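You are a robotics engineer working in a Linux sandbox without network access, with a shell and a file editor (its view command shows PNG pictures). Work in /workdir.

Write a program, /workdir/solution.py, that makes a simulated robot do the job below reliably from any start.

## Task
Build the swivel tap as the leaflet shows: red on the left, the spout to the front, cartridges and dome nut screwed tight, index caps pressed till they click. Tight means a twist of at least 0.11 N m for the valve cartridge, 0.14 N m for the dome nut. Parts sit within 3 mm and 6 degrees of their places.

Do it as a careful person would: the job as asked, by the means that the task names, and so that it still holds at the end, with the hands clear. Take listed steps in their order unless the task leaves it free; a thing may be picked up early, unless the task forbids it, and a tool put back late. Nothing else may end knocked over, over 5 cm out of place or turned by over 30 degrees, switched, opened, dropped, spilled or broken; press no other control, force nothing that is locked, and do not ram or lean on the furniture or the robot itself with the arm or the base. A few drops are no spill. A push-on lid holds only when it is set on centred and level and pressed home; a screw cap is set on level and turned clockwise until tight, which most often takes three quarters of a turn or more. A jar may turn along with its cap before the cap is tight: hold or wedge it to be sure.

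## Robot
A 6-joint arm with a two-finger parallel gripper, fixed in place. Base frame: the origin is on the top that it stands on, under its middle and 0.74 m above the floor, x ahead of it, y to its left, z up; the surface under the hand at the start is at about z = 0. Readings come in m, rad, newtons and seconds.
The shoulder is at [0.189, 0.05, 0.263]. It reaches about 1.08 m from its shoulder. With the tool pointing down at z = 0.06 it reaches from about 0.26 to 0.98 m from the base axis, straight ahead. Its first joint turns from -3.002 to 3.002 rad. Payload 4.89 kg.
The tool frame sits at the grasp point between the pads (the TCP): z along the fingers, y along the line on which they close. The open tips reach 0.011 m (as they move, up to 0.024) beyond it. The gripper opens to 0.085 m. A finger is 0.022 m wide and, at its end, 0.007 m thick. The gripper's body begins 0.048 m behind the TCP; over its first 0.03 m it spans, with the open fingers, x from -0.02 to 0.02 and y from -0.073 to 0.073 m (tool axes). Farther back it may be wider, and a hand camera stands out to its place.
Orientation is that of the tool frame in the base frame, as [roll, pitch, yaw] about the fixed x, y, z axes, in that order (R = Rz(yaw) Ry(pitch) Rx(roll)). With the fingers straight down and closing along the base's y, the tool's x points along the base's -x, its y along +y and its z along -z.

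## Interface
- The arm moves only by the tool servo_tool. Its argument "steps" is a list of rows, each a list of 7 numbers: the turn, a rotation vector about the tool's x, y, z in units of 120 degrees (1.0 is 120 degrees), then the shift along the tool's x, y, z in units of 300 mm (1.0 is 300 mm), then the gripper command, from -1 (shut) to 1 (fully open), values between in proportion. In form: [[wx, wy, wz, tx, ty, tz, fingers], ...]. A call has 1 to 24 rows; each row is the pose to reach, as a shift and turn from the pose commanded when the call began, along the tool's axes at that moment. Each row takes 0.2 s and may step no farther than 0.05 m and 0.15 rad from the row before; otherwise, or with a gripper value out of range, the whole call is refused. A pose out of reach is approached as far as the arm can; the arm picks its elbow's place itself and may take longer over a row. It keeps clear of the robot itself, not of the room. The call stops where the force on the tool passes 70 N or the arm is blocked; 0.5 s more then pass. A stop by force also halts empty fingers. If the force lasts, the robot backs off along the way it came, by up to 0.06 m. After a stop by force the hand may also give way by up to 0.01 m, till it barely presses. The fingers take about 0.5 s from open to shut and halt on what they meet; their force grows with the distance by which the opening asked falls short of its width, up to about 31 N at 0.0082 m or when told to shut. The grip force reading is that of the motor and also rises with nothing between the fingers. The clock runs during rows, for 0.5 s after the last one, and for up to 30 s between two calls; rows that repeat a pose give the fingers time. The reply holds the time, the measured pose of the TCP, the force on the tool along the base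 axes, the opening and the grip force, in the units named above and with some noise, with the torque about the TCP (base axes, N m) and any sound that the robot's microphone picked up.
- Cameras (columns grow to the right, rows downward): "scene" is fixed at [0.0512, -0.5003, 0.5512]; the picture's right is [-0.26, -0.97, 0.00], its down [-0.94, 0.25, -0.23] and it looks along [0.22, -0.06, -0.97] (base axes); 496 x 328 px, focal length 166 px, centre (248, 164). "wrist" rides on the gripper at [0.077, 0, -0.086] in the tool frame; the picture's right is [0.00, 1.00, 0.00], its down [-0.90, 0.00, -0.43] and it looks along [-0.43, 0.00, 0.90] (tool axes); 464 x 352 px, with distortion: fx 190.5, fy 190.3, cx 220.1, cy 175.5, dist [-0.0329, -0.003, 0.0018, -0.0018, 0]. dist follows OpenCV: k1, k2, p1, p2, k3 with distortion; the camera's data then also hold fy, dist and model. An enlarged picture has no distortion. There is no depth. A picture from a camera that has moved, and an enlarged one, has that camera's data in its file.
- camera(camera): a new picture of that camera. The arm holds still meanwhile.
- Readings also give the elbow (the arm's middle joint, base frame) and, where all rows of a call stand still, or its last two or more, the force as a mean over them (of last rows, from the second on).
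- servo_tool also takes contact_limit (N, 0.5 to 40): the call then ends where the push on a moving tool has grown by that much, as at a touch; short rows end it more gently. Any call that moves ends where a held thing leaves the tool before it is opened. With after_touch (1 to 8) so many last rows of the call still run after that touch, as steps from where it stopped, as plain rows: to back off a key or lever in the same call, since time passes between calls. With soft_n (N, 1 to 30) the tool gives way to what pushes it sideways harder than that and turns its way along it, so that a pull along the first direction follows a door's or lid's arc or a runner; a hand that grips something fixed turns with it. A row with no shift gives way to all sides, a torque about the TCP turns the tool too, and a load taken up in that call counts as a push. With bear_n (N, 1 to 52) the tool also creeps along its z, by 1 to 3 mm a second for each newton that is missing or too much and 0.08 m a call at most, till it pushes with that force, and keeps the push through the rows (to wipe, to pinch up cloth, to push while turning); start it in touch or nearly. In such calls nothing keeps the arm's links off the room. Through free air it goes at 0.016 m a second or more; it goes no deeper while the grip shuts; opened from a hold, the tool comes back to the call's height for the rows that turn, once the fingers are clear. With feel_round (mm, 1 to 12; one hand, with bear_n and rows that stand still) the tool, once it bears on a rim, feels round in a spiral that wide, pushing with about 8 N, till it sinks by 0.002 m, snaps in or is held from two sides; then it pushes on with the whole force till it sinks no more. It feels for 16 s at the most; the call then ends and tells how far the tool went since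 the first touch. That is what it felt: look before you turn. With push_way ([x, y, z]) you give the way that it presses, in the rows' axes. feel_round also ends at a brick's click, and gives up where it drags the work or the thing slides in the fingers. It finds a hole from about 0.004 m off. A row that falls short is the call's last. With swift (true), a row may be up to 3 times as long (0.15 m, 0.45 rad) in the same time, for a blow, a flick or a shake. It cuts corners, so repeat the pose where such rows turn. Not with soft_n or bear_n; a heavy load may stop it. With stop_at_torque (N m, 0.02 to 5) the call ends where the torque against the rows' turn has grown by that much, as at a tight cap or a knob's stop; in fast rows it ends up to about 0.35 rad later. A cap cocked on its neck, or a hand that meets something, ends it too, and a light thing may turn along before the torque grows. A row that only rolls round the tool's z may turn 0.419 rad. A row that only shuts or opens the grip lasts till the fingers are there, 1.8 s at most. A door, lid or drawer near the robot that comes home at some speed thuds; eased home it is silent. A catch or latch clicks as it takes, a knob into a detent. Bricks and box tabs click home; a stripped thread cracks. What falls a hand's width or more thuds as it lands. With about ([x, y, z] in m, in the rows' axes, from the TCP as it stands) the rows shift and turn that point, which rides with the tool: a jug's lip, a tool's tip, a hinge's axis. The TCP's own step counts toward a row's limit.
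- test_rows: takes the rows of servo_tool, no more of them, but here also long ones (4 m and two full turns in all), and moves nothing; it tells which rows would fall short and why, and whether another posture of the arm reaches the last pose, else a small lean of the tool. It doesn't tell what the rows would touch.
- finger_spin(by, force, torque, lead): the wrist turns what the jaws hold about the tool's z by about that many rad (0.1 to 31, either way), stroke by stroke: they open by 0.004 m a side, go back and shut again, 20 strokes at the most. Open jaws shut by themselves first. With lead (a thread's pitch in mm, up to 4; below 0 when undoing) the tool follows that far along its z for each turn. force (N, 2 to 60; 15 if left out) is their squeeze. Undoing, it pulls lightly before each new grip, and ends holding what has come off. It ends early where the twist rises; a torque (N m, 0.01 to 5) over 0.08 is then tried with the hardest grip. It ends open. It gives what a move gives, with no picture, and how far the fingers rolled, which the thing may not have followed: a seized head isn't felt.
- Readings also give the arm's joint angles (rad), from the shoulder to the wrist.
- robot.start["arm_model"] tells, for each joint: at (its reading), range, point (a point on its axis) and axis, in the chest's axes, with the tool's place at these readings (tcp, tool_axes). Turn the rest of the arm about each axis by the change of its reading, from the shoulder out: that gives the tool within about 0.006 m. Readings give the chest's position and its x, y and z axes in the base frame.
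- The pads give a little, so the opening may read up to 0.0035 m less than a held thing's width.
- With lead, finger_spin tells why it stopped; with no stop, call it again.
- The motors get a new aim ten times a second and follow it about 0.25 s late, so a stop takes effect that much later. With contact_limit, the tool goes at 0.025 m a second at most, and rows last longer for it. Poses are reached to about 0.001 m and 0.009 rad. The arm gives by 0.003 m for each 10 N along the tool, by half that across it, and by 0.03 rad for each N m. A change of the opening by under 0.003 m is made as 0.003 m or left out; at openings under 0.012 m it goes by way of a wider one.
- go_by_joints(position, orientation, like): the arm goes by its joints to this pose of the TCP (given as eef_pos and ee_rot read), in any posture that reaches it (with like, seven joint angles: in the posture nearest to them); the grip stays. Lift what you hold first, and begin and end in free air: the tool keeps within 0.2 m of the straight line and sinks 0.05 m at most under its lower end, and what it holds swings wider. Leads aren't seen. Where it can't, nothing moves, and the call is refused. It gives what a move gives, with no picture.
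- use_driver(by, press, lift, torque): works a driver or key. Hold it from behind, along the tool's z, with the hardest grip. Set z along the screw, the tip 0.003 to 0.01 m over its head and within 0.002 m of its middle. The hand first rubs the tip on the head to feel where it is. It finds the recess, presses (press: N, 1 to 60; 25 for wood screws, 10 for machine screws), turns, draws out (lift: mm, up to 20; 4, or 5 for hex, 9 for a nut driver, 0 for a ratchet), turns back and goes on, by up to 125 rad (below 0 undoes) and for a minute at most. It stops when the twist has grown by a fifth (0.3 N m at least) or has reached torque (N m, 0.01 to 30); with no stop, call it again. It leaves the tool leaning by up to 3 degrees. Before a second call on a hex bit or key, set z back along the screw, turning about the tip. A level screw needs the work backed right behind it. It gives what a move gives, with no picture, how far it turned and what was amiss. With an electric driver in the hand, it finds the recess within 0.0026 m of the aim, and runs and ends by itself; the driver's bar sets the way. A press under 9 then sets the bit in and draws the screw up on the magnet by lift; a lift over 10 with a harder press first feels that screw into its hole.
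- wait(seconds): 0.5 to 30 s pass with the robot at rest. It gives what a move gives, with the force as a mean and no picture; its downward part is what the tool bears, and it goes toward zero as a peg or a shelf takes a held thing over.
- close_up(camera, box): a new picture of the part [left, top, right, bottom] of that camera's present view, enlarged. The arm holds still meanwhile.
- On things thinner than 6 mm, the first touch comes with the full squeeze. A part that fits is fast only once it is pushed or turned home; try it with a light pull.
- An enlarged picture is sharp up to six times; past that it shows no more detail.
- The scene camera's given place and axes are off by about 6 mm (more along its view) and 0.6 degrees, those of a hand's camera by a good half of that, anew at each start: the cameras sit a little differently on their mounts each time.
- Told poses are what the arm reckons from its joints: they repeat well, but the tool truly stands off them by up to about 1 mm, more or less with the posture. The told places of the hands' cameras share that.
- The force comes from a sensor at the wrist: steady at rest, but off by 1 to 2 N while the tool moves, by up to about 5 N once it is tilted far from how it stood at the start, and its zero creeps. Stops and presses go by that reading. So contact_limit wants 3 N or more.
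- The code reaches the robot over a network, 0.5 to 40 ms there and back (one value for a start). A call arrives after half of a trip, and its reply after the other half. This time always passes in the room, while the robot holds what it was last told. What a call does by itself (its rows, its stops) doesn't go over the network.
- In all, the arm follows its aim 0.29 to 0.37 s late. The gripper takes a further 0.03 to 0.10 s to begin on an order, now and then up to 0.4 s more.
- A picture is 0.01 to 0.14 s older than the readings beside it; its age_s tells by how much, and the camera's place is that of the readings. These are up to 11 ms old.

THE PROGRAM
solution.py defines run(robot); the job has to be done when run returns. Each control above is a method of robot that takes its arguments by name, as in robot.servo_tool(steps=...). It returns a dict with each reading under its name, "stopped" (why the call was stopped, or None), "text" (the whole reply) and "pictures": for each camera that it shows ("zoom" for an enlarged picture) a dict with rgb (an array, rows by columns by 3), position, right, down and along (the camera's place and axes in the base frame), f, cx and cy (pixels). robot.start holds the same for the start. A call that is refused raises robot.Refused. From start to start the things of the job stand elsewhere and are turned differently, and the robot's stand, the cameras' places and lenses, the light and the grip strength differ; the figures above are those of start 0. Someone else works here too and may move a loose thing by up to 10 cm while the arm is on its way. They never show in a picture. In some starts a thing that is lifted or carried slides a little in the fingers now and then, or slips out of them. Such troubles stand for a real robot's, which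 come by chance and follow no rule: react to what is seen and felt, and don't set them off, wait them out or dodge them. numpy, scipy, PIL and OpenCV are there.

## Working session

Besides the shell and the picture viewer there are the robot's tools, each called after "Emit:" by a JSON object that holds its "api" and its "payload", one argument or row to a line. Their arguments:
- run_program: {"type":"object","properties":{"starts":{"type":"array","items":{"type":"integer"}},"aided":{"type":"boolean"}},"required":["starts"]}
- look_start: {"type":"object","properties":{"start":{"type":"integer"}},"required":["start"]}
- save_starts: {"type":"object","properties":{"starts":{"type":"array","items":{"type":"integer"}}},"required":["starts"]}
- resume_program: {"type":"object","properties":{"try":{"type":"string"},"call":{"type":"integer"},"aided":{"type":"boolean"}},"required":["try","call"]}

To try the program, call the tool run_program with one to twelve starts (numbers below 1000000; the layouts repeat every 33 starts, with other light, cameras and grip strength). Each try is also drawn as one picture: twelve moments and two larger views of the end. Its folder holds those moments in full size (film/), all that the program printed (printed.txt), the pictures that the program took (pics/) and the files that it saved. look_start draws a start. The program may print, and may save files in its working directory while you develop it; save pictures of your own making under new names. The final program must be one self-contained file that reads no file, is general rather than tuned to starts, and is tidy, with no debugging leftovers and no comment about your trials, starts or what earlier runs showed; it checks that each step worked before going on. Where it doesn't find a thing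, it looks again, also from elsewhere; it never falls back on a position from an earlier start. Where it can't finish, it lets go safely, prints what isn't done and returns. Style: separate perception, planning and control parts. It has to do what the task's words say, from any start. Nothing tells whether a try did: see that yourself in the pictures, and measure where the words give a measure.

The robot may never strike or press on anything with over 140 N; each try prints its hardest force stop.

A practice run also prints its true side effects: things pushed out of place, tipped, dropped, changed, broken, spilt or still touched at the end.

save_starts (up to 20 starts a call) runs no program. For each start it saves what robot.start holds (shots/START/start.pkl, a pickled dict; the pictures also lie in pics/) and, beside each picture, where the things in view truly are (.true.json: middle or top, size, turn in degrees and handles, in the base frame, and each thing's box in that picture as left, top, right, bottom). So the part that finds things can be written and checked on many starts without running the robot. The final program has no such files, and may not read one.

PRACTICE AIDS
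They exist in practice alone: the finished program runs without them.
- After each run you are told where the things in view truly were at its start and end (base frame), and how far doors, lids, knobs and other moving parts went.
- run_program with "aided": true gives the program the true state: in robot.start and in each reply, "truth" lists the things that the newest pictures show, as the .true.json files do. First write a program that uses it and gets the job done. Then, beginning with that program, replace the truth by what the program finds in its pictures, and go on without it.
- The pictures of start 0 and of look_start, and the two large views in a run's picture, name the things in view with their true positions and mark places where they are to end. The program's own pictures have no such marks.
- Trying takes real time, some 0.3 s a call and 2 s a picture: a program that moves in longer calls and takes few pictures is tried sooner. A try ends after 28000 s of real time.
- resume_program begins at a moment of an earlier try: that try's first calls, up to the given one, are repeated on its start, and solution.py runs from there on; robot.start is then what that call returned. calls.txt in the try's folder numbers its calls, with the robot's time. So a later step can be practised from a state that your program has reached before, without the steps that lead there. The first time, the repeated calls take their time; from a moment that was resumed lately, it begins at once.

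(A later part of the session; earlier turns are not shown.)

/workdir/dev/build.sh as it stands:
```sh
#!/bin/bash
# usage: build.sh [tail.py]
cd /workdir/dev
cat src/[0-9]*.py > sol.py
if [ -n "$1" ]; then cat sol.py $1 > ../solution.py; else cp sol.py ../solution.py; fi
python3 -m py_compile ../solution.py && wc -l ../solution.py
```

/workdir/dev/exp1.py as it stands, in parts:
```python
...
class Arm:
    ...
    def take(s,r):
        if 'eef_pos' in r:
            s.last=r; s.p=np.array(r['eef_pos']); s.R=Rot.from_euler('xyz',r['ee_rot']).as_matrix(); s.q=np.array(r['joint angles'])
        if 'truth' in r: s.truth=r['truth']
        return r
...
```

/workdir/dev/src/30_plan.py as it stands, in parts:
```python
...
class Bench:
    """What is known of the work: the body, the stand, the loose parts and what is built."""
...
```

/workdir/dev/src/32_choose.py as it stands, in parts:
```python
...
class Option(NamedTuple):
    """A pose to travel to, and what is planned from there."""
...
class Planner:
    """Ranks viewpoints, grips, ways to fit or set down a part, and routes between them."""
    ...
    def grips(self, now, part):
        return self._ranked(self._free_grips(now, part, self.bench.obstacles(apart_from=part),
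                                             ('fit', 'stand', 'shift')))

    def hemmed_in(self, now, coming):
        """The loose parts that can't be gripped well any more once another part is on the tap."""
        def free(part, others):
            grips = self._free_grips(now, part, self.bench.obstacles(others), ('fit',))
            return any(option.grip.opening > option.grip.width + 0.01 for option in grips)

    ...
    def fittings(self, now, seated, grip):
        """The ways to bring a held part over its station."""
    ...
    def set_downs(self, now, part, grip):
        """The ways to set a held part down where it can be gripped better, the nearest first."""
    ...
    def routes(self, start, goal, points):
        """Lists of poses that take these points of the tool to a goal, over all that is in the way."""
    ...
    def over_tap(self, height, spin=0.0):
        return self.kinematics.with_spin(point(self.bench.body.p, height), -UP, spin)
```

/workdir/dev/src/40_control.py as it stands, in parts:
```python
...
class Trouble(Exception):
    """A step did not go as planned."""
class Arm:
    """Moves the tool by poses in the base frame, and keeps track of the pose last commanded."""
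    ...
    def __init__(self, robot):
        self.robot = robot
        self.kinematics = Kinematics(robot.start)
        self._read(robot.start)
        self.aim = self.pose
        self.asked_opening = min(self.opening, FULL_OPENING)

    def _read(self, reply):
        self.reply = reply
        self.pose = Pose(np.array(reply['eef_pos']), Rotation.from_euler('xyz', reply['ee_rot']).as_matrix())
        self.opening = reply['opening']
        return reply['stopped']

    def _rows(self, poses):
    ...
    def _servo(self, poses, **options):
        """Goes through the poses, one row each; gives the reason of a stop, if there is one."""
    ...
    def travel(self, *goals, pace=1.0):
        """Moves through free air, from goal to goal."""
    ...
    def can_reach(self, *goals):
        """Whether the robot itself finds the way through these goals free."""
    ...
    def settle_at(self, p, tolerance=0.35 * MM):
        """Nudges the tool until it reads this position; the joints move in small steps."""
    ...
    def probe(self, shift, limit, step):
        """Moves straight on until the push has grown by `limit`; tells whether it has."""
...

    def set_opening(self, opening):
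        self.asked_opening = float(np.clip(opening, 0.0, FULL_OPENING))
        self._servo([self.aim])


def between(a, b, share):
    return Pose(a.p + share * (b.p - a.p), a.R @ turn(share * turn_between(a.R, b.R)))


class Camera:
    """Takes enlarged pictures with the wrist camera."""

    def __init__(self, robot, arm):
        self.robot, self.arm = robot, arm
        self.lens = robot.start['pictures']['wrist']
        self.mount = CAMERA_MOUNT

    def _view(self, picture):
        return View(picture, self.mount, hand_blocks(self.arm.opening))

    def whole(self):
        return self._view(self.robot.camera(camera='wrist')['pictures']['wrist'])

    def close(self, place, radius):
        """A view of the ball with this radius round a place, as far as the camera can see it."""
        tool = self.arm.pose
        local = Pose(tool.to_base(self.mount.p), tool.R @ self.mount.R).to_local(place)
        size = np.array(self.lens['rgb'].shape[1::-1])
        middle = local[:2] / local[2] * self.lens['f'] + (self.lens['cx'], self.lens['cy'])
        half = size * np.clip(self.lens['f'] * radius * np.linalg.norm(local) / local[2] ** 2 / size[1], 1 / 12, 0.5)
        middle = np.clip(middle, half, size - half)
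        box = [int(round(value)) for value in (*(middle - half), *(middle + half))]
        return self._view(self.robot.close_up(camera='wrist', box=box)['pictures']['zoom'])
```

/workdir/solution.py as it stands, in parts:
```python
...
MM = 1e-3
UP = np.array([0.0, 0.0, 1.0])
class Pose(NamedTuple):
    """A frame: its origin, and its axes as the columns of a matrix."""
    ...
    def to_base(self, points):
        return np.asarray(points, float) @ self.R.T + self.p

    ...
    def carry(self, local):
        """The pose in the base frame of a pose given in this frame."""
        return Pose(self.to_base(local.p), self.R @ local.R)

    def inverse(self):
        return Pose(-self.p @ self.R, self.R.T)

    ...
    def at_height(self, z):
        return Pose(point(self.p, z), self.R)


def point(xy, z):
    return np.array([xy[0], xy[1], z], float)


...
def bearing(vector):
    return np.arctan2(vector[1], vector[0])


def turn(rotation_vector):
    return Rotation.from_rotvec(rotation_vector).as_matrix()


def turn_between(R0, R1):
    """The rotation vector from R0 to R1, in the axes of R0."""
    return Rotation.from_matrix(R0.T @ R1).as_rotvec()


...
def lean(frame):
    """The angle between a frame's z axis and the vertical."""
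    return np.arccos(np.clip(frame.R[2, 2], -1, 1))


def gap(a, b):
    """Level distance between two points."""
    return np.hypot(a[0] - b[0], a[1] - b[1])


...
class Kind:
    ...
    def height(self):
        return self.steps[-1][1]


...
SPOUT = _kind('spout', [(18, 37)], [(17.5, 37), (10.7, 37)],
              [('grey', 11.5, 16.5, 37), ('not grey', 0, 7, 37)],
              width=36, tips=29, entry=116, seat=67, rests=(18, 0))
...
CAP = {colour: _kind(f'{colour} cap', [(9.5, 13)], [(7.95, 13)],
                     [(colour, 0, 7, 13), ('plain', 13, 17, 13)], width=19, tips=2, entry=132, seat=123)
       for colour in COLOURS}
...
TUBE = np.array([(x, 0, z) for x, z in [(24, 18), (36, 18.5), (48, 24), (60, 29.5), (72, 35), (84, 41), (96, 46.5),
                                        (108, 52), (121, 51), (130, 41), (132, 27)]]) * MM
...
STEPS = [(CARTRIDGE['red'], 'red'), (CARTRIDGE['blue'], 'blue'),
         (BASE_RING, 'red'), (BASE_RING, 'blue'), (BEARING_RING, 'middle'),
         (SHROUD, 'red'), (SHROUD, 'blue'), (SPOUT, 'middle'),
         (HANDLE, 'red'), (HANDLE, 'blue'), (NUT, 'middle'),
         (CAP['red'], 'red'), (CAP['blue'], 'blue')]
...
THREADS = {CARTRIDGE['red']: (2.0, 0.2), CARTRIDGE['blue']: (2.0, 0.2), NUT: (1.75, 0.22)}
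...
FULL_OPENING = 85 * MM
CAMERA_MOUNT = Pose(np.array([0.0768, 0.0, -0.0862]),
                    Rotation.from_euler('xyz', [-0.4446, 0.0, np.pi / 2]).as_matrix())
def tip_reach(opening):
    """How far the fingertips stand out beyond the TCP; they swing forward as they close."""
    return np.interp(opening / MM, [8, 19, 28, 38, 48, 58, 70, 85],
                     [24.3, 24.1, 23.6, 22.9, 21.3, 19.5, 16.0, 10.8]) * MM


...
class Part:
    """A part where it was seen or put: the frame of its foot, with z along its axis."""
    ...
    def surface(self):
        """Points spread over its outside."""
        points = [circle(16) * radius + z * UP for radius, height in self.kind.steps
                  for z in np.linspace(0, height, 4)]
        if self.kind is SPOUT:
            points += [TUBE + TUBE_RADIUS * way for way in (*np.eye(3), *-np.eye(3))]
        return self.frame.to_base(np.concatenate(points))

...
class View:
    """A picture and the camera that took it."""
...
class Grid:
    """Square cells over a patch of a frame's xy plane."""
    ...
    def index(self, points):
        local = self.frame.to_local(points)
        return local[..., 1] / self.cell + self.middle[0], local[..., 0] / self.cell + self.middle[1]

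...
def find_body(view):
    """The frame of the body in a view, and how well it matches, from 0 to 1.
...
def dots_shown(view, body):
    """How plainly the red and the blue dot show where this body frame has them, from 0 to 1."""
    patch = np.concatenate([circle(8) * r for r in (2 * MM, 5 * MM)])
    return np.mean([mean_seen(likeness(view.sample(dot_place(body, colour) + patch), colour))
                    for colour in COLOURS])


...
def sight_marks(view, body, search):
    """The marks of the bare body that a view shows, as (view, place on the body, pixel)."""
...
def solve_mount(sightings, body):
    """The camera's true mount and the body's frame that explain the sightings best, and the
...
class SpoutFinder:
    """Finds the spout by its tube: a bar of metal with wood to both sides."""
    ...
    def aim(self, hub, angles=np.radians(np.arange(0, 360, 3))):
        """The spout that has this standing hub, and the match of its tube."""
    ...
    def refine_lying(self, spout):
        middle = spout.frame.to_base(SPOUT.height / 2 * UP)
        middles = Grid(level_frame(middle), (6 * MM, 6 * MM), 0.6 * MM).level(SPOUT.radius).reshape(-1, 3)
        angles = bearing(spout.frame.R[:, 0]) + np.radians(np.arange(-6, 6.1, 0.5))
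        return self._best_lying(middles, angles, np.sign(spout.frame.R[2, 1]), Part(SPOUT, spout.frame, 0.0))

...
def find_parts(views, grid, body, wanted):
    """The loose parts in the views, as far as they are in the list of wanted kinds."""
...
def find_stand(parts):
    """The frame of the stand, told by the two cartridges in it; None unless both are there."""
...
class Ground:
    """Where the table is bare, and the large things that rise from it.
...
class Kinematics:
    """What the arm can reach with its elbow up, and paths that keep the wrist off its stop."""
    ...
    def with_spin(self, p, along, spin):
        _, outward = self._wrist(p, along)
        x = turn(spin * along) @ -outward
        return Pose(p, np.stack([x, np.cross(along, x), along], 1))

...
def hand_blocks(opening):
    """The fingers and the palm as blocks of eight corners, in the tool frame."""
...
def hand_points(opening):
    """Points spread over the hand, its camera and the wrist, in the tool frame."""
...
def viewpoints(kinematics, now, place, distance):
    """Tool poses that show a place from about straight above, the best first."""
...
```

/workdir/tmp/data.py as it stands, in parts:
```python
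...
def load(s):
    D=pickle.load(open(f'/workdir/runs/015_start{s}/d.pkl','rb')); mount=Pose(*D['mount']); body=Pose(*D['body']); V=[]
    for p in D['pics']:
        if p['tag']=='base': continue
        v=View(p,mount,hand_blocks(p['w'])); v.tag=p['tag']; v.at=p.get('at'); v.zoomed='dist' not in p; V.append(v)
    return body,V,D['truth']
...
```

```bash
cd /workdir/dev/src && python3 - <<'E'
s=open('40_control.py').read()
s=s.replace('''        self.kinematics = Kinematics(robot.start)
        self._read(robot.start)''','''        self.kinematics = Kinematics(robot.start)
        self.clicks = 0
        self._read(robot.start)''')
s=s.replace('''        self.reply = reply
        self.pose''','''        self.clicks += any(line.startswith('heard') and ('snap' in line or 'click' in line)
                           for line in reply.get('text', '').splitlines())
        self.pose''')
s=s.replace("        return reply['stopped']\n","        return reply.get('stopped')\n")
a=s.index("    def set_opening"); b=s.index("def between")
s=s[:a]+'''    def bear(self, force, **options):
        """Pushes along the tool with this force for a moment."""
        self._servo([self.aim] * 3, bear_n=force, **options)
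        self.aim = self.pose

    def screw(self, pitch, twist):
        """Turns what is between the jaws clockwise for a while; tells whether it has got tight."""
        stopped = self._read(self.robot.finger_spin(by=14.0, force=20, torque=twist, lead=pitch))
        self.aim, self.asked_opening = self.pose, self.opening
        return 'rose to the torque' in (stopped or '')

    def jump(self, goal):
        """Goes by the joints, where no straight way is free."""
        try:
            self._read(self.robot.go_by_joints(position=goal.p.tolist(),
                                               orientation=Rotation.from_matrix(goal.R).as_euler('xyz').tolist()))
        except self.robot.Refused as refusal:
            raise Trouble(f'the arm finds no way: {refusal}') from None
        self.aim = self.pose

    def set_opening(self, opening):
        self.asked_opening = float(np.clip(opening, 0.0, FULL_OPENING))
        self._servo([self.aim])


'''+s[b:]
s=s.replace('''    def _view(self, picture):
        return View(picture, self.mount, hand_blocks(self.arm.opening))

    def whole(self):
        return self._view(self.robot.camera(camera='wrist')['pictures']['wrist'])

    def close(self, place, radius):
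        """A view of the ball with this radius round a place, as far as the camera can see it."""''','''    def scene(self):
        return View(self.robot.camera(camera='scene')['pictures']['scene'])

    def whole(self):
        return View(self.robot.camera(camera='wrist')['pictures']['wrist'], self.mount, hand_blocks(self.arm.opening))

    def close(self, place, radius, in_hand=False):
        """A view of the ball with this radius round a place, as far as the camera can see it."""''')
s=s.replace('''        return self._view(self.robot.close_up(camera='wrist', box=box)['pictures']['zoom'])''','''        picture = self.robot.close_up(camera='wrist', box=box)['pictures']['zoom']
        return View(picture, self.mount, None if in_hand else hand_blocks(self.arm.opening))''')
s=s.replace('''    """Takes enlarged pictures with the wrist camera."""''','''    """Takes pictures, most of them with the wrist camera."""''')
open('40_control.py','w').write(s)
E
cat > 50_job.py <<'E'
# ======================================================================================
# The job
# ======================================================================================

class Load(NamedTuple):
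    """What is in the hand."""
    part: Part      # as it stood where it was picked up
    grip: Grip


class Job:
    """Looks, plans and moves, step by step, and checks each step before the next."""

    ATTEMPTS = 6
    CALIBRATION_POSES = [(-2.4, 0, 0.26), (-2.0, -0.05, 0.18), (-0.8, 0.05, 0.18),
                         (0.4, 0, 0.26), (1.0, -0.05, 0.18), (2.4, 0.05, 0.18)]     # spin, x on the body, height
    NEAR_SURVEY = [(0, -0.11), (-0.3, -0.11), (-0.3, 0.11), (0, 0.11), (0.3, 0.11), (0.3, -0.11)]
    WIDE_SURVEY = [(0.48, -0.2), (0.16, -0.22), (-0.16, -0.22), (-0.48, -0.2),
                   (-0.48, 0.2), (-0.16, 0.17), (0.16, 0.17), (0.48, 0.2)]

    def __init__(self, robot):
        self.arm = Arm(robot)
        self.camera = Camera(robot, self.arm)
        self.bench = Bench(None)
        self.planner = Planner(self.arm.kinematics, self.bench)
        self.load = None
        self.to_do = list(STEPS)

    def run(self):
        try:
            self.find_tap()
            self.calibrate()
            self.survey()
            while self.to_do:
                self.build(*self.to_do[0])
                self.to_do.pop(0)
        except Trouble as trouble:
            print(f'Stopped: {trouble}.')
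        self.withdraw()
        for kind, station in self.to_do:
            print(f'Not done: {kind.name} at the {station} station.')

    def build(self, kind, station):
        seated = self.bench.seated(kind, station)
        for _ in range(self.ATTEMPTS):
            try:
                self.make_room(seated)
                self.fetch(kind)
                self.set_on(seated)
                self.fasten(seated)
                self.check_seat(seated)
                self.bench.built.append(seated)
                return
            except Trouble as trouble:
                print(f'{kind.name}: {trouble}.')
                self.recover()
        raise Trouble(f'the {kind.name} could not be fitted')

    # ---- getting about ---------------------------------------------------------------

    def go(self, options):
        """Travels to the first of the options that the arm can reach, and gives it."""
        points = hand_points(self.arm.asked_opening if self.load is None else self.load.grip.width)[::3]
        if self.load is not None:
            held = Part(self.load.part.kind, self.load.grip.hold.inverse())
            points = np.concatenate([points, held.surface()])
        refused = []
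        for option in islice(options, 400):
            if any(gap(option.above.p, pose.p) < 0.05 and np.linalg.norm(turn_between(option.above.R, pose.R)) < 0.15
                   for pose in refused):
                continue
            onward = [] if option.target is None else [option.target]
            for route in self.planner.routes(self.arm.aim, option.above, points):
                if self.arm.can_reach(*route, *onward):
                    self.arm.travel(*route)
                    return option
            refused.append(option.above)
        raise Trouble('there is no way to get there')

    def rise(self, height):
        """Takes the tool straight up to this height."""
        if height > self.arm.aim.p[2]:
            self.arm.travel(self.arm.aim.at_height(height), pace=0.5)

    def withdraw(self):
        """Sets down what is held, and takes the hand away from the work."""
        try:
            self.let_go()
            if self.bench.body is not None:
                self.go([Option(0, self.planner.over_tap(0.32))])
        except Trouble as trouble:
            print(f'While withdrawing: {trouble}.')

    # ---- looking ---------------------------------------------------------------------

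    def look_at(self, place, distance, radius):
        self.go(self.planner.viewpoints(self.arm.aim, place, distance))
        return self.camera.close(place, radius)

    def find_tap(self):
        """Finds the body from afar, then from straight above."""
        for picture in (self.camera.scene, self.camera.whole):
            body, _ = find_body(picture())
            if body is None:
                continue
            self.bench.body = body
            above = self.planner.over_tap(0.38, self.arm.kinematics.spin(self.arm.aim))
            if self.arm.can_reach(above):
                self.arm.travel(above)
            else:
                self.arm.jump(above)
            view = self.look_at(point(body.p, 0.05), 0.36, 0.15)
            self.bench.body, match = find_body(view)
            if match > 0.5 and dots_shown(view, self.bench.body) > 0.5:
                return
        self.bench.body = None
        raise Trouble('the body of the tap is not to be seen')

    def calibrate(self):
        """Measures the body's place and the camera's mount from views of the bare body."""
        body, views = self.bench.body, []
        for spin, x, z in self.CALIBRATION_POSES:
            pose = self.arm.kinematics.with_spin(body.to_base([x, -0.02, z]), -UP, spin)
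            if self.arm.can_reach(pose):
                self.arm.travel(pose)
                views.append(self.camera.close(body.to_base([0, -0.02, 0.06]), 0.085))
        for search in (12 * MM, 6 * MM, 3 * MM):
            sightings = [sighting for view in views for sighting in sight_marks(view, body, search)]
            if len(sightings) < 8:
                raise Trouble('the marks on the body do not show')
            self.camera.mount, body, error = solve_mount(sightings, body)
        if error > 0.8 * MM:
            raise Trouble('the views of the body do not agree')
        self.bench.body = body

    def survey(self):
        """Finds all loose parts anew; if some are missing, it looks on from other places."""
        bench, wanted = self.bench, [kind for kind, _ in self.to_do]
        close_views, whole_views = [], []
        for places in (self.NEAR_SURVEY, self.WIDE_SURVEY):
            for xy in places:
                try:
                    close_views.append(self.look_at(bench.body.to_base(point(xy, 0)), 0.42, 0.2))
                except Trouble:
                    continue
                if bench.ground is None:
                    whole_views.append(self.camera.whole())
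            bench.ground = bench.ground or Ground(whole_views, bench.body)
            bench.loose = find_parts(close_views, Grid(bench.body, (0.62, 0.33), 1.5 * MM), bench.body, wanted)
            if len(bench.loose) == len(wanted):
                break
        bench.stand = find_stand(bench.loose) or bench.stand

    def look_closely(self, part, search, shifts, in_hand=False):
        """A part as it shows near where it should be; None if it doesn't."""
        middle = part.frame.to_base(np.mean([height for _, height in part.kind.rims]) * UP)
        view = self.camera.close(middle, part.kind.radius + search + 0.014, in_hand)
        seen = locate(view, part, search, shifts)
        return seen if seen.score > 0.55 else None

    # ---- taking and setting down -----------------------------------------------------

    def make_room(self, seated):
        """Moves away the parts that would be hard to get at once this one is on the tap."""
        for part in self.planner.hemmed_in(self.arm.aim, seated):
            if part.kind is not seated.kind:
                self.pick(part)
                self.set_down()

    def fetch(self, kind):
        """Takes a part of this kind in a grip that it can be fitted with."""
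        for _ in range(4):
            parts = [part for part in self.bench.loose if part.kind is kind]
            if not parts:
                raise Trouble('it is nowhere to be seen')

            def best_cost(part):
                return min((option.cost for option in self.planner.grips(self.arm.aim, part)), default=99)

            self.pick(min(parts, key=best_cost))
            if self.load.grip.use == 'fit':
                return
            self.set_down()
        raise Trouble('no good grip on it was found')

    def approach(self, part):
        """Brings the open hand over a part, which is looked at closely; gives the grip to take."""
        for _ in range(3):
            option = self.go(self.planner.grips(self.arm.aim, part))
            self.arm.set_opening(option.grip.opening)
            expected = part.frame
            if lean(part.frame) > 0.5:
                view = self.camera.close(part.frame.to_base(TUBE[2]), 0.1)
                seen = SpoutFinder([view]).refine_lying(part)
                seen = seen if seen.score > 0.2 else None
            else:
                seen = self.look_closely(part, 8 * MM, [rest - part.frame.p[2] for rest in part.kind.rests])
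            if seen is None:
                raise Trouble(f'the {part.kind.name} is not where it was')
            part.frame = seen.frame
            if np.linalg.norm(seen.frame.p - expected.p) < 4 * MM:
                break
        return option.grip

    def pick(self, part):
        grip = self.approach(part)
        pose = part.frame.carry(grip.hold)
        above = pose.at_height(self.arm.aim.p[2])
        self.arm.travel(above)
        self.arm.settle_at(above.p)
        if self.arm.probe(pose.p - above.p + 0.01 * UP, 6, 8 * MM):
            raise Trouble(f'the hand met something on its way down to the {part.kind.name}')
        self.arm.settle_at(pose.p + 0.01 * UP)
        if self.arm.probe(-0.01 * UP, 6, 3 * MM) and self.arm.pose.p[2] > pose.p[2] + 3 * MM:
            raise Trouble(f'the hand met something beside the {part.kind.name}')
        self.arm.set_opening(0)
        if abs(self.arm.opening - grip.width) > 4.5 * MM:
            raise Trouble(f'the fingers did not close on the {part.kind.name} as they should')
        self.bench.loose.remove(part)
        self.load = Load(part, grip)
        if self.arm.probe(0.04 * UP, 15, 8 * MM):
            raise Trouble(f'the {part.kind.name} does not come free')
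        self.rise(above.p[2])
        self.check_load()

    def check_load(self):
        if self.arm.opening < self.load.grip.width - 6 * MM:
            name, self.load = self.load.part.kind.name, None
            raise Trouble(f'the {name} slipped out of the fingers')

    def held(self):
        """The held part where the grip has it."""
        return Part(self.load.part.kind, self.arm.pose.carry(self.load.grip.hold.inverse()))

    def set_down(self):
        """Stands the held part on a free spot of the table."""
        part, grip = self.load
        option = self.go(self.planner.set_downs(self.arm.aim, part, grip))
        self.check_load()
        self.arm.probe(option.target.p - option.above.p + 0.015 * UP, 5, 8 * MM) or self.arm.probe(-0.019 * UP, 4, 2 * MM)
        self.arm.set_opening(grip.opening)
        self.bench.loose.append(Part(part.kind, option.target.carry(grip.hold.inverse())))
        self.load = None
        self.rise(option.above.p[2])

    def let_go(self):
        """Leaves the hand empty and clear of what it was working on."""
        if self.load is not None and self.arm.opening > self.load.grip.width - 6 * MM:
            self.arm.probe(max(self.planner.OVER_TAP - self.held().frame.p[2], 0.01) * UP, 20, 8 * MM)
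            self.set_down()
        self.load = None
        self.arm.set_opening(min(self.arm.opening + 8 * MM, FULL_OPENING))
        self.rise(0.12)

    def recover(self):
        self.let_go()
        self.survey()

    # ---- fitting ---------------------------------------------------------------------

    def line_up(self, seated):
        """Brings the held part, as the camera shows it, upright over its station."""
        for _ in range(3):
            self.check_load()
            expected = self.held()
            seen = self.look_closely(expected, 6 * MM, (0.0, -5 * MM, -10 * MM), in_hand=True)
            if seen is None:
                raise Trouble('it does not show in the hand')
            self.load = Load(self.load.part, self.load.grip._replace(hold=seen.frame.inverse().carry(self.arm.pose)))
            miss = point(seated.frame.p - seen.frame.p, 0)
            if lean(seen.frame) > np.radians(12):
                raise Trouble('it has tipped in the fingers')
            if lean(seen.frame) > np.radians(1.5):
                upright = Pose(seen.frame.p + miss, turn(np.cross(seen.frame.R[:, 2], UP)) @ seen.frame.R)
                self.arm.travel(upright.carry(self.load.grip.hold), pace=0.3)
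            elif np.linalg.norm(miss) > 1.5 * MM:
                self.arm.settle_at(self.arm.pose.p + miss)
            else:
                return

    def set_on(self, seated):
        """Sets the held part on its station, as far down as it goes without fastening."""
        kind = seated.kind

        def above(height):
            return self.held().frame.p[2] - height

        self.go(self.planner.fittings(self.arm.aim, seated, self.load.grip))
        self.line_up(seated)
        if self.arm.probe(-above(kind.entry + 4 * MM) * UP, 6, 6 * MM):
            raise Trouble('it met something over its station')
        self.arm.settle_at(self.arm.pose.p + point(seated.frame.p - self.held().frame.p, 0), 0.3 * MM)
        for limit in (6, 14):
            self.arm.probe(-(above(kind.set_on) + 2 * MM) * UP, limit, 3 * MM)
            if above(kind.set_on) < 2.5 * MM:
                return
        self.arm.bear(10, feel_round=4)
        self.arm.probe(-max(above(kind.set_on) + 2 * MM, MM) * UP, 12, 3 * MM)
        if above(kind.set_on) > 2.5 * MM:
            raise Trouble('it does not go on')

    def fasten(self, seated):
        """Screws the part tight or presses it home where it needs that, and takes the hand off."""
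        kind, grip, clicks = seated.kind, self.load.grip, self.arm.clicks
        self.load = None
        if kind in THREADS:
            if not any(self.arm.screw(*THREADS[kind]) for _ in range(6)):
                raise Trouble('it does not get tight')
        self.arm.set_opening(grip.width + 10 * MM)
        self.rise(max(self.arm.aim.p[2] + 0.03, 0.17))
        if kind in CAP.values():
            self.press_home(seated, clicks)

    def press_home(self, seated, clicks):
        """Presses a cap with the shut fingers until it clicks."""
        self.arm.set_opening(0)
        contact = seated.top + tip_reach(0) * UP
        self.arm.travel(Pose(contact + 8 * MM * UP, self.arm.aim.R))
        for limit in (20, 38):
            self.arm.probe((contact[2] - 0.02 - self.arm.pose.p[2]) * UP, limit, 2 * MM)
            if self.arm.clicks > clicks:
                break
        else:
            self.arm.bear(50)
        self.rise(contact[2] + 0.035)
        self.arm.set_opening(0.04)
        if self.arm.clicks == clicks:
            raise Trouble('it did not click')

    def check_seat(self, seated):
        seen = self.look_closely(seated, 5 * MM, (0.0, 5 * MM, 10 * MM))
        if seen is None or np.linalg.norm(seen.frame.p - seated.frame.p) > 2.5 * MM or lean(seen.frame) > np.radians(5):
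            raise Trouble('it does not sit in its place')


def run(robot):
    Job(robot).run()
E
cat > ../trace.py <<'E'


import pickle as _pk, time as _tm, traceback as _tb
_LOG=open('log.txt','w')
def _log(*a): print(*a,file=_LOG,flush=True)
def _f(x,k=1e3): return np.round(np.asarray(x,float)*k,1).tolist()
class Rec:
    def __init__(s,r): s._r=r; s.pics=[]; s.start=r.start; s.Refused=r.Refused; s.truth=r.start.get('truth',[]); s.n=0; s.w=r.start['opening']; s.t=0; s.tag=[]
    def __getattr__(s,n):
        f=getattr(s._r,n)
        def g(**k):
            rep=f(**k); s.n+=1
            if 'truth' in rep and rep.get('pictures'): s.truth=rep['truth']
            if n=='test_rows':
                if 'row' in str(rep.get('would fall short','')): _log('      #%d refused'%s.n,str(rep['would fall short'])[:110])
            elif 'eef_pos' in rep:
                s.w=rep['opening']; s.t=rep['t']
                heard=[l for l in rep['text'].splitlines() if l.startswith(('heard','fingers rolled','the tool went'))]
                o={a:b for a,b in k.items() if a!='steps'}
                _log('      #%d %.0fs'%(s.n,rep['t']),n[:6],len(k.get('steps',[])),o or '',_f(rep['eef_pos']),'F',rep['force'],'w',_f(rep['opening']),rep['grip_force'],*heard,(rep['stopped'] or '')[:130].replace('the force on the tool changed by as much as was asked; the commanded pose now lies on the row\'s line, as far along as the tool got','touch')[:130])
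            if n in('camera','close_up'):
                for c,p in rep.get('pictures',{}).items(): s.pics.append({**p,'rgb':cv2.imencode('.png',p['rgb'])[1],'tag':'/'.join(s.tag),'w':s.w,'n':s.n,'truth':rep.get('truth')})
            return rep
        return g
def _d(a):
    if isinstance(a,Part): return f'<{a.kind.name} {_f(a.frame.p)} lean {np.degrees(lean(a.frame)):.1f} yaw {np.degrees(bearing(a.frame.R[:,0])):.1f} s {a.score:.2f}>'
    if isinstance(a,Kind): return a.name
    if isinstance(a,Grip): return f'<grip {a.use} {_f(a.opening)} tilt {np.degrees(np.arccos(np.clip(-a.hold.R[2,2],-1,1))):.0f}>'
    if isinstance(a,Option): return f'<opt {a.cost:.2f} {_f(a.above.p)} {_d(a.grip)}>'
    if isinstance(a,str): return a
    return ''
def _wrap(name):
    f=getattr(Job,name)
    def g(self,*a,**k):
        r=self.arm.robot; r.tag.append(name); t=_tm.process_time()
        if name not in('go','look_closely'): _log('  '*len(r.tag)+name,*map(_d,a))
        try: out=f(self,*a,**k)
        except Trouble as e: _log('  '*len(r.tag)+'!! '+name,e); raise
        finally: r.tag.pop()
        if name in('go','look_closely'): _log('  '*len(r.tag)+'  '+name,'#%d'%r.n,*map(_d,a),'->',_d(out),'%.1fs'%(_tm.process_time()-t))
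        if name=='look_closely' and r.truth:
            c=a[0].frame.to_base([0.0615,0,0.0305] if a[0].kind is SPOUT else [0,0,a[0].kind.height/2]); u=min(r.truth,key=lambda u:np.linalg.norm(u['centre']-c)); _log('          truth',u['name'],u['centre'],u['yaw'],u['tilt'])
        if name=='survey':
            for p in self.bench.loose: _log('       ',_d(p))
        if name=='calibrate': _log('     mount',_f(self.camera.mount.p-CAMERA_MOUNT.p),'body',_f(self.bench.body.p),np.degrees(bearing(self.bench.body.R[:,0])))
        return out
    setattr(Job,name,g)
for _n in 'build go withdraw find_tap calibrate survey look_closely make_room fetch pick set_down let_go recover line_up set_on fasten press_home check_seat'.split():
    if hasattr(Job,_n): _wrap(_n)
_locate=locate
def locate(view,part,*a):
    o=_locate(view,part,*a)
    if o.score<=0.55: _log('          low',_d(o))
    return o
def run(robot):
    robot=Rec(robot); job=Job(robot)
    try: job.run()
    except Exception: _log(_tb.format_exc()); print(_tb.format_exc()[-600:])
    finally:
        b=job.bench.body
        _pk.dump(dict(pics=robot.pics,body=None if b is None else tuple(b),mount=tuple(job.camera.mount)),open('d.pkl','wb'))
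        print('calls',robot.n,'t',robot.t,'cpu',round(_tm.process_time()))
E
cd /workdir && dev/build.sh trace.py && python3 -m pyflakes solution.py 2>&1 | head
```

```text
1764 ../solution.py
python3.13: No module named pyflakes
```

Emit:
{"api": "run_program", "payload": {
  "starts": [5],
  "aided": true
}}

```text
start 5: the program ran to its end; ended at 930 s after 447 calls; force stops 0; side effects: none; picture: runs/018_start5/film.png
truly, at the start (base frame, m): base ring middle [0.113, 0.356, 0.005], turned 105.0 degrees; valve shroud middle [0.137, 0.67, 0.015], turned 118.0 degrees; fluted handle middle [0.432, 0.811, 0.012], turned -98.0 degrees; base ring middle [0.355, 0.792, 0.005], turned -119.0 degrees; valve shroud middle [0.404, 0.509, 0.015], turned 26.0 degrees; fluted handle middle [0.343, 0.684, 0.012], turned 37.0 degrees; bearing ring middle [0.162, 0.81, 0.005], turned 152.0 degrees; swivel spout middle [0.364, 0.155, 0.048], turned -37.0 degrees; valve cartridge middle [0.359, 0.272, 0.041], turned -58.0 degrees; index cap middle [0.338, 0.527, 0.006], turned -71.0 degrees; valve cartridge middle [0.33, 0.318, 0.041], turned -58.0 degrees; index cap middle [0.338, 0.453, 0.006], turned -82.0 degrees; dome nut middle [0.181, 0.373, 0.01], turned -126.0 degrees; peg stand middle [0.37, 0.255, 0.027], turned -58.0 degrees; leaflet middle [0.588, 0.545, 0.133], turned -91.0 degrees
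truly, at the end (base frame, m): base ring middle [0.218, 0.626, 0.063], turned 106.0 degrees; valve shroud middle [0.218, 0.475, 0.083], turned 177.0 degrees; fluted handle middle [0.218, 0.473, 0.111], turned -98.0 degrees; base ring middle [0.218, 0.474, 0.063], turned -118.0 degrees; valve shroud middle [0.218, 0.626, 0.083], turned 42.0 degrees; fluted handle middle [0.218, 0.626, 0.111], turned 172.0 degrees; bearing ring middle [0.218, 0.55, 0.063], turned 136.0 degrees; swivel spout middle [0.156, 0.549, 0.096], turned -89.0 degrees; index cap middle [0.218, 0.626, 0.13], turned -70.0 degrees; index cap middle [0.218, 0.474, 0.13], turned -66.0 degrees; dome nut middle [0.218, 0.55, 0.114], turned -154.0 degrees; leaflet middle [0.588, 0.545, 0.133], turned -91.0 degrees
calls 447 t 930.3 cpu 29
```

View /workdir/runs/018_start5/film.png

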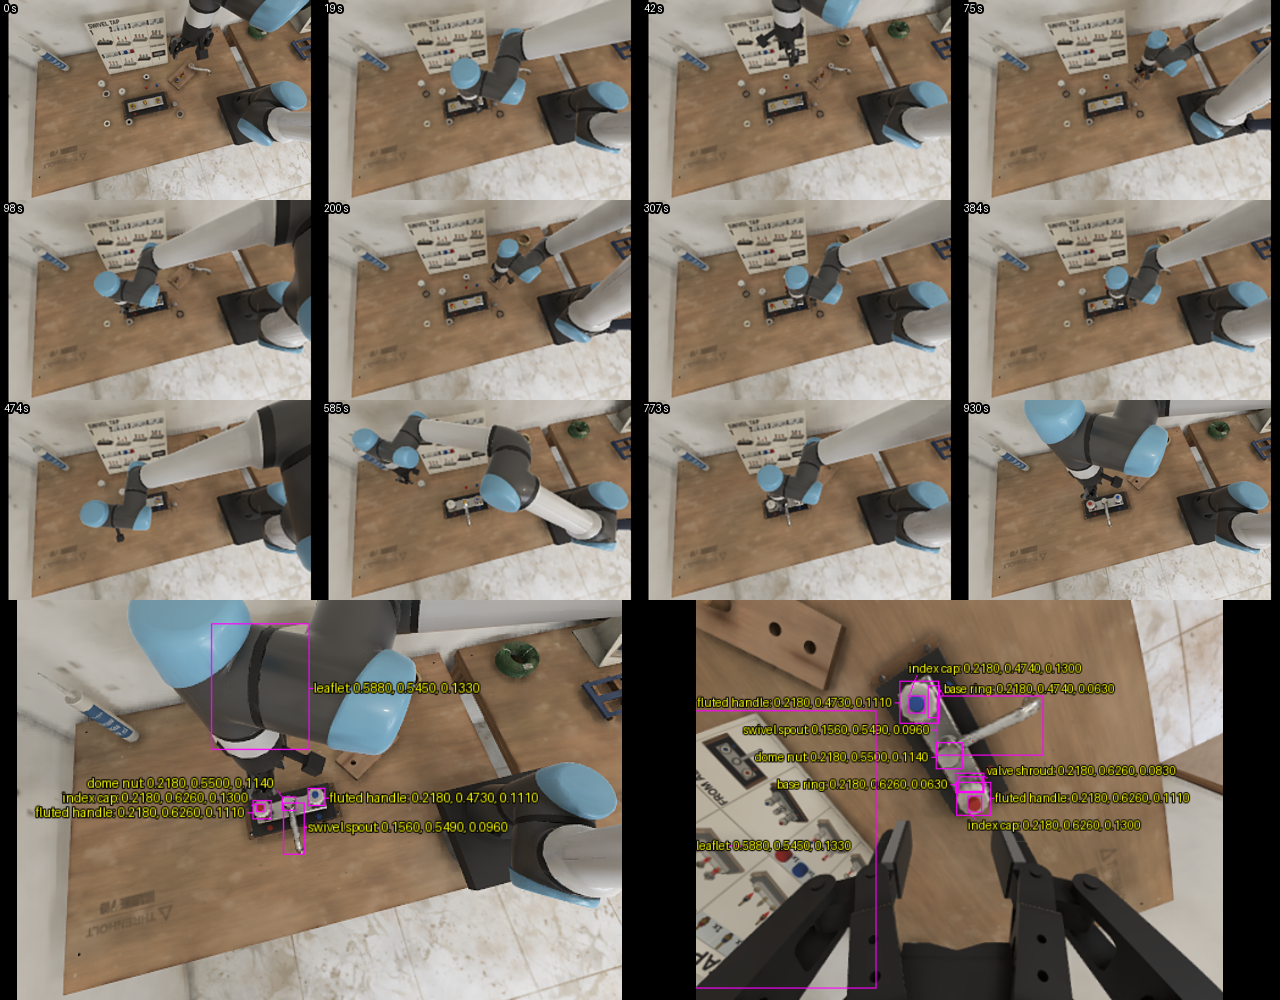

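```bash
cd /workdir/runs/018_start5; ls; grep -v "^      #" log.txt | grep -A1 "look_closely\|mount\|!!" | grep -v "^--" | grep "look_closely\|truth\|mount\|!!" | sed 's/look_closely//; s/  */ /g; s/<[a-z ]* \[/[/g' | paste - - | cut -c1-230 | head -42; sed -n '/build bearing/,/build shroud/p' log.txt | cut -c1-150
```

```text
calls.txt
d.pkl
film
film.png
log.txt
pics
printed.txt
solution.py
 mount [-3.3, -3.0, -0.2] body [217.6, 550.5, 0.0] -90.02342736189105	 #75 [358.7, 272.9, 6.0] lean 0.0 yaw 0.0 s 0.75> -> [358.8, 272.1, 6.0] lean 0.0 yaw 0.0 s 0.89> 0.1s
 truth valve cartridge [0.359, 0.272, 0.041] -58.0 0	 #92 [215.8, 625.9, 151.4] lean 0.2 yaw 75.0 s 1.00> -> [215.7, 626.0, 151.4] lean 0.2 yaw 75.0 s 0.86> 0.1s
 truth valve cartridge [0.216, 0.626, 0.186] 30.0 0	 #97 [218.1, 626.2, 151.4] lean 0.2 yaw 74.9 s 1.00> -> [218.0, 626.5, 151.4] lean 0.2 yaw 74.9 s 0.86> 0.1s
 truth valve cartridge [0.218, 0.626, 0.187] 30.0 0	 #108 [217.6, 626.5, 62.0] lean 0.0 yaw 180.0 s 1.00> -> [217.9, 626.4, 62.0] lean 0.0 yaw 180.0 s 0.87> 0.1s
 truth valve cartridge [0.218, 0.626, 0.097] 30.0 0	 #112 [329.5, 319.3, 6.0] lean 0.0 yaw 0.0 s 0.65> -> [329.5, 318.7, 6.0] lean 0.0 yaw 0.0 s 0.89> 0.1s
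 truth valve cartridge [0.33, 0.318, 0.041] -58.0 0	 #124 [217.9, 474.0, 151.6] lean 0.2 yaw 30.1 s 1.00> -> [217.8, 474.9, 151.6] lean 0.2 yaw 30.1 s 0.82> 0.1s
 truth valve cartridge [0.218, 0.474, 0.187] -30.0 0	 #135 [217.5, 474.5, 62.0] lean 0.0 yaw 180.0 s 1.00> -> [217.6, 474.4, 62.0] lean 0.0 yaw 180.0 s 0.88> 0.1s
 truth valve cartridge [0.218, 0.474, 0.097] -30.0 0	 #139 [112.2, 357.3, 0.0] lean 0.0 yaw 0.0 s 0.84> -> [112.6, 356.4, 0.0] lean 0.0 yaw 0.0 s 0.99> 0.0s
 truth base ring [0.113, 0.356, 0.005] 105.0 0	 #151 [217.5, 626.9, 152.1] lean 0.4 yaw 0.3 s 1.00> -> [217.4, 627.3, 153.1] lean 0.6 yaw 0.3 s 0.97> 0.1s
 truth base ring [0.218, 0.627, 0.158] 106.0 1	 #161 [217.6, 626.5, 58.0] lean 0.0 yaw 180.0 s 1.00> -> [217.3, 626.7, 58.0] lean 0.0 yaw 180.0 s 0.76> 0.1s
 truth base ring [0.218, 0.626, 0.063] 105.0 0	 #165 [353.8, 793.5, 0.0] lean 0.0 yaw 0.0 s 0.78> -> [354.6, 792.8, 0.0] lean 0.0 yaw 0.0 s 0.99> 0.1s
 truth base ring [0.355, 0.792, 0.005] -119.0 0	 #178 [218.5, 473.7, 151.2] lean 0.1 yaw 0.3 s 1.00> -> [218.1, 473.8, 151.2] lean 0.1 yaw 0.3 s 0.98> 0.1s
 truth base ring [0.218, 0.473, 0.156] -118.0 0	 #188 [217.5, 474.5, 58.0] lean 0.0 yaw 180.0 s 1.00> -> [217.8, 474.4, 58.0] lean 0.0 yaw 180.0 s 0.74> 0.2s
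 truth base ring [0.218, 0.474, 0.063] -118.0 0	 #192 [161.0, 810.8, 0.0] lean 0.0 yaw 0.0 s 0.81> -> [161.8, 809.9, 0.0] lean 0.0 yaw 0.0 s 0.96> 0.1s
 truth bearing ring [0.162, 0.81, 0.005] 152.0 0	 #206 [217.9, 550.7, 152.8] lean 0.2 yaw -15.2 s 1.00> -> [217.3, 550.2, 152.8] lean 0.2 yaw -15.2 s 0.74> 0.1s
 truth bearing ring [0.218, 0.55, 0.157] 136.0 0	 #213 [217.6, 550.5, 58.0] lean 0.0 yaw 180.0 s 1.00> -> [217.3, 550.9, 58.0] lean 0.0 yaw 180.0 s 0.68> 0.2s
 truth bearing ring [0.218, 0.55, 0.063] 136.0 0	 #217 [403.4, 510.4, 0.0] lean 0.0 yaw 0.0 s 0.88> -> [404.2, 509.9, 0.0] lean 0.0 yaw 0.0 s 0.99> 0.1s
 truth valve shroud [0.404, 0.509, 0.015] 26.0 0	 #231 [218.4, 627.3, 153.2] lean 0.2 yaw 14.9 s 1.00> -> [217.8, 626.9, 153.2] lean 0.2 yaw 14.9 s 0.97> 0.1s
 truth valve shroud [0.218, 0.626, 0.168] 41.0 0	 #240 [217.6, 626.5, 68.0] lean 0.0 yaw 180.0 s 1.00> -> [217.9, 626.9, 68.0] lean 0.0 yaw 180.0 s 0.86> 0.1s
 truth valve shroud [0.218, 0.626, 0.083] 42.0 0	 #244 [135.9, 671.6, 0.0] lean 0.0 yaw 0.0 s 0.85> -> [136.4, 670.8, 0.0] lean 0.0 yaw 0.0 s 0.99> 0.0s
 truth valve shroud [0.137, 0.67, 0.015] 118.0 0	 #259 [216.8, 474.4, 151.4] lean 0.0 yaw 59.8 s 1.00> -> [216.9, 474.9, 151.4] lean 0.0 yaw 59.8 s 0.97> 0.2s
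 truth valve shroud [0.217, 0.474, 0.166] 177.0 0	 #268 [217.5, 474.5, 68.0] lean 0.0 yaw 180.0 s 1.00> -> [217.7, 475.5, 68.0] lean 0.0 yaw 180.0 s 0.82> 0.1s
 truth valve shroud [0.218, 0.475, 0.083] 177.0 0	 #272 [401.3, 205.2, 18.0] lean 0.0 yaw -128.0 s 0.86> -> [401.4, 204.1, 18.0] lean 0.0 yaw -128.0 s 0.87> 0.1s
 truth swivel spout [0.364, 0.155, 0.048] -37.0 1	 #281 [217.3, 550.0, 151.4] lean 0.2 yaw -180.0 s 1.00> -> [217.1, 550.3, 151.4] lean 0.2 yaw -180.0 s 0.90> 0.2s
 truth swivel spout [0.156, 0.549, 0.181] -89.0 1	 #286 [217.6, 550.5, 67.0] lean 0.0 yaw 180.0 s 1.00> -> [217.0, 550.1, 67.0] lean 0.0 yaw 180.0 s 0.87> 0.2s
 truth swivel spout [0.156, 0.549, 0.096] -89.0 2	 #290 [341.7, 685.3, 0.0] lean 0.0 yaw 0.0 s 0.73> -> [341.9, 684.5, 0.0] lean 0.0 yaw 0.0 s 0.87> 0.1s
 truth fluted handle [0.343, 0.684, 0.012] 37.0 0	 #300 [217.8, 627.0, 151.6] lean 0.1 yaw 134.6 s 1.00> -> [218.2, 628.2, 151.6] lean 0.1 yaw 134.6 s 0.95> 0.1s
 truth fluted handle [0.218, 0.628, 0.163] 172.0 0	 #303 [217.9, 626.5, 151.6] lean 0.1 yaw 134.6 s 1.00> -> [218.1, 626.8, 151.6] lean 0.1 yaw 134.6 s 0.95> 0.1s
 truth fluted handle [0.218, 0.626, 0.164] 172.0 0	 #312 [217.6, 626.5, 99.0] lean 0.0 yaw 180.0 s 1.00> -> [218.1, 626.3, 99.0] lean 0.0 yaw 180.0 s 0.75> 0.1s
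 truth fluted handle [0.218, 0.626, 0.111] 172.0 0	 #316 [431.4, 811.7, 0.0] lean 0.0 yaw 0.0 s 0.65> -> [432.1, 811.3, 0.0] lean 0.0 yaw 0.0 s 0.87> 0.1s
 truth fluted handle [0.432, 0.811, 0.012] -98.0 0	 #333 [218.4, 473.5, 150.9] lean 0.2 yaw 0.0 s 1.00> -> [218.4, 474.2, 150.9] lean 0.2 yaw 0.0 s 0.95> 0.2s
 truth fluted handle [0.219, 0.474, 0.163] -98.0 0	 #342 [217.5, 474.5, 99.0] lean 0.0 yaw 180.0 s 1.00> -> [217.8, 473.9, 99.0] lean 0.0 yaw 180.0 s 0.78> 0.2s
 truth fluted handle [0.218, 0.473, 0.111] -98.0 0	 #346 [180.6, 374.4, 0.0] lean 0.0 yaw 0.0 s 0.77> -> [180.9, 373.2, 0.0] lean 0.0 yaw 0.0 s 0.99> 0.0s
 truth dome nut [0.181, 0.373, 0.01] -126.0 0	 #359 [217.4, 550.7, 151.9] lean 0.1 yaw -30.0 s 1.00> -> [217.2, 550.9, 151.1] lean 0.7 yaw -30.0 s 0.96> 0.1s
 truth dome nut [0.217, 0.55, 0.162] -156.0 0	 #371 [217.6, 550.5, 104.5] lean 0.0 yaw 180.0 s 1.00> -> [218.0, 550.2, 104.5] lean 0.0 yaw 180.0 s 0.91> 0.1s
 truth dome nut [0.218, 0.55, 0.114] -154.0 0	 #375 [336.2, 528.1, 0.0] lean 0.0 yaw 0.0 s 0.71> -> [337.3, 527.4, 0.0] lean 0.0 yaw 0.0 s 0.87> 0.1s
 truth index cap [0.338, 0.527, 0.006] -71.0 0	 #390 [217.4, 626.3, 151.5] lean 0.1 yaw 0.0 s 1.00> -> [217.0, 625.9, 151.5] lean 0.1 yaw 0.0 s 0.72> 0.2s
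 truth index cap [0.217, 0.626, 0.158] -71.0 0	 #405 [217.6, 626.5, 123.0] lean 0.0 yaw 180.0 s 1.00> -> [218.0, 626.5, 123.0] lean 0.0 yaw 180.0 s 0.69> 0.2s
 truth index cap [0.218, 0.626, 0.13] -70.0 0	 #409 [336.4, 453.7, 0.0] lean 0.0 yaw 0.0 s 0.63> -> [337.1, 453.1, 0.0] lean 0.0 yaw 0.0 s 0.86> 0.1s
 truth index cap [0.338, 0.453, 0.006] -82.0 0	 #426 [217.5, 474.1, 151.9] lean 0.2 yaw 15.1 s 1.00> -> [218.6, 476.7, 149.2] lean 3.8 yaw 15.1 s 0.79> 0.2s
 truth index cap [0.218, 0.474, 0.158] -67.0 0	 #428 [217.7, 474.4, 148.9] lean 0.2 yaw 15.1 s 1.00> -> [217.7, 474.4, 148.9] lean 0.2 yaw 15.1 s 0.77> 0.2s
 truth index cap [0.217, 0.472, 0.158] -67.0 4	 #444 [217.5, 474.5, 123.0] lean 0.0 yaw 180.0 s 1.00> -> [218.1, 474.6, 123.0] lean 0.0 yaw 180.0 s 0.71> 0.2s
  build bearing ring middle
    make_room <bearing ring [217.6, 550.5, 58.0] lean 0.0 yaw 180.0 s 1.00>
    fetch bearing ring
      pick <bearing ring [161.0, 810.8, 0.0] lean 0.0 yaw 0.0 s 0.81>
      #190 393s servo_ 16  [161.7, 811.1, 118.7] F [0.2, 0.3, 0.1] w 57.2 0.0 
        go #190  -> <opt 0.00 [161.0, 810.8, 117.9] <grip fit 52.0 tilt 0>> 0.0s
      #191 394s servo_ 1  [161.7, 811.1, 118.6] F [0.4, 0.4, -0.1] w 52.4 0.1 
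        look_closely #192 <bearing ring [161.0, 810.8, 0.0] lean 0.0 yaw 0.0 s 0.81>   -> <bearing ring [161.8, 809.9, 0.0] lean 0.0 yaw 0.0 s 0.96> 0
          truth bearing ring [0.162, 0.81, 0.005] 152.0 0
      #193 396s servo_ 2  [162.6, 809.7, 118.4] F [0.7, 0.3, 0.1] w 52.4 0.1 
      #194 397s servo_ 2  [161.6, 809.9, 118.6] F [1.0, 0.0, -0.4] w 52.4 0.2 
      #195 401s servo_ 11 {'contact_limit': 6} [161.8, 810.3, 35.0] F [0.7, 1.0, -0.1] w 52.4 0.0 
      #196 402s servo_ 2  [161.5, 809.5, 34.3] F [0.8, 0.8, 0.3] w 52.4 0.1 
      #197 403s servo_ 2  [161.5, 809.5, 34.2] F [0.7, 0.6, 0.2] w 52.4 0.1 
      #198 404s servo_ 2  [161.8, 810.5, 34.1] F [0.5, 0.4, -0.1] w 52.4 0.0 
      #199 405s servo_ 2  [161.8, 810.3, 34.9] F [0.0, 0.8, -0.4] w 52.4 0.0 
      #200 406s servo_ 4 {'contact_limit': 6} [161.5, 810.1, 24.9] F [0.8, 0.7, 0.1] w 52.4 0.0 
      #201 408s servo_ 1  [161.5, 810.1, 25.0] F [0.6, 0.5, 0.0] w 36.9 37.9 
      #202 411s servo_ 5 {'contact_limit': 15} [161.4, 809.6, 64.8] F [0.4, 0.8, -0.8] w 36.9 37.7 
      #203 412s servo_ 6  [161.6, 809.8, 118.7] F [0.6, 0.0, -0.2] w 36.9 37.7 
    set_on <bearing ring [217.6, 550.5, 58.0] lean 0.0 yaw 180.0 s 1.00>
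      #205 416s servo_ 13  [217.9, 550.8, 177.2] F [0.2, 0.6, -0.5] w 36.9 37.4 
      go #205  -> <opt 0.00 [217.6, 550.5, 176.4] > 0.0s
      line_up <bearing ring [217.6, 550.5, 58.0] lean 0.0 yaw 180.0 s 1.00>
        look_closely #206 <bearing ring [217.9, 550.7, 152.8] lean 0.2 yaw -15.2 s 1.00>   -> <bearing ring [217.3, 550.2, 152.8] lean 0.2 yaw -15.2 s
          truth bearing ring [0.218, 0.55, 0.157] 136.0 0
      #207 418s servo_ 6 {'contact_limit': 6} [217.8, 550.2, 144.7] F [-0.1, 0.6, 0.0] w 36.9 37.6 
      #208 419s servo_ 2  [218.1, 551.0, 144.5] F [0.2, 0.6, 0.3] w 36.9 37.5 
      #209 421s servo_ 22 {'contact_limit': 6} [218.4, 550.8, 125.5] F [0.8, -0.2, 0.0] w 36.9 37.9 stopped in row 9: the force on the tool changed by
      #210 425s servo_ 16 {'contact_limit': 14} [217.8, 550.7, 83.1] F [-0.8, -5.7, 7.1] w 36.9 37.2 
    fasten <bearing ring [217.6, 550.5, 58.0] lean 0.0 yaw 180.0 s 1.00>
      #211 427s servo_ 1  [217.8, 550.7, 83.0] F [0.8, 0.3, 0.0] w 48.1 0.1 
      #212 429s servo_ 7  [218.1, 551.2, 170.4] F [0.2, 0.1, -0.5] w 48.1 0.1 
    check_seat <bearing ring [217.6, 550.5, 58.0] lean 0.0 yaw 180.0 s 1.00>
      look_closely #213 <bearing ring [217.6, 550.5, 58.0] lean 0.0 yaw 180.0 s 1.00>   -> <bearing ring [217.3, 550.9, 58.0] lean 0.0 yaw 180.0 s 0.6
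          truth bearing ring [0.218, 0.55, 0.063] 136.0 0
  build shroud red
```

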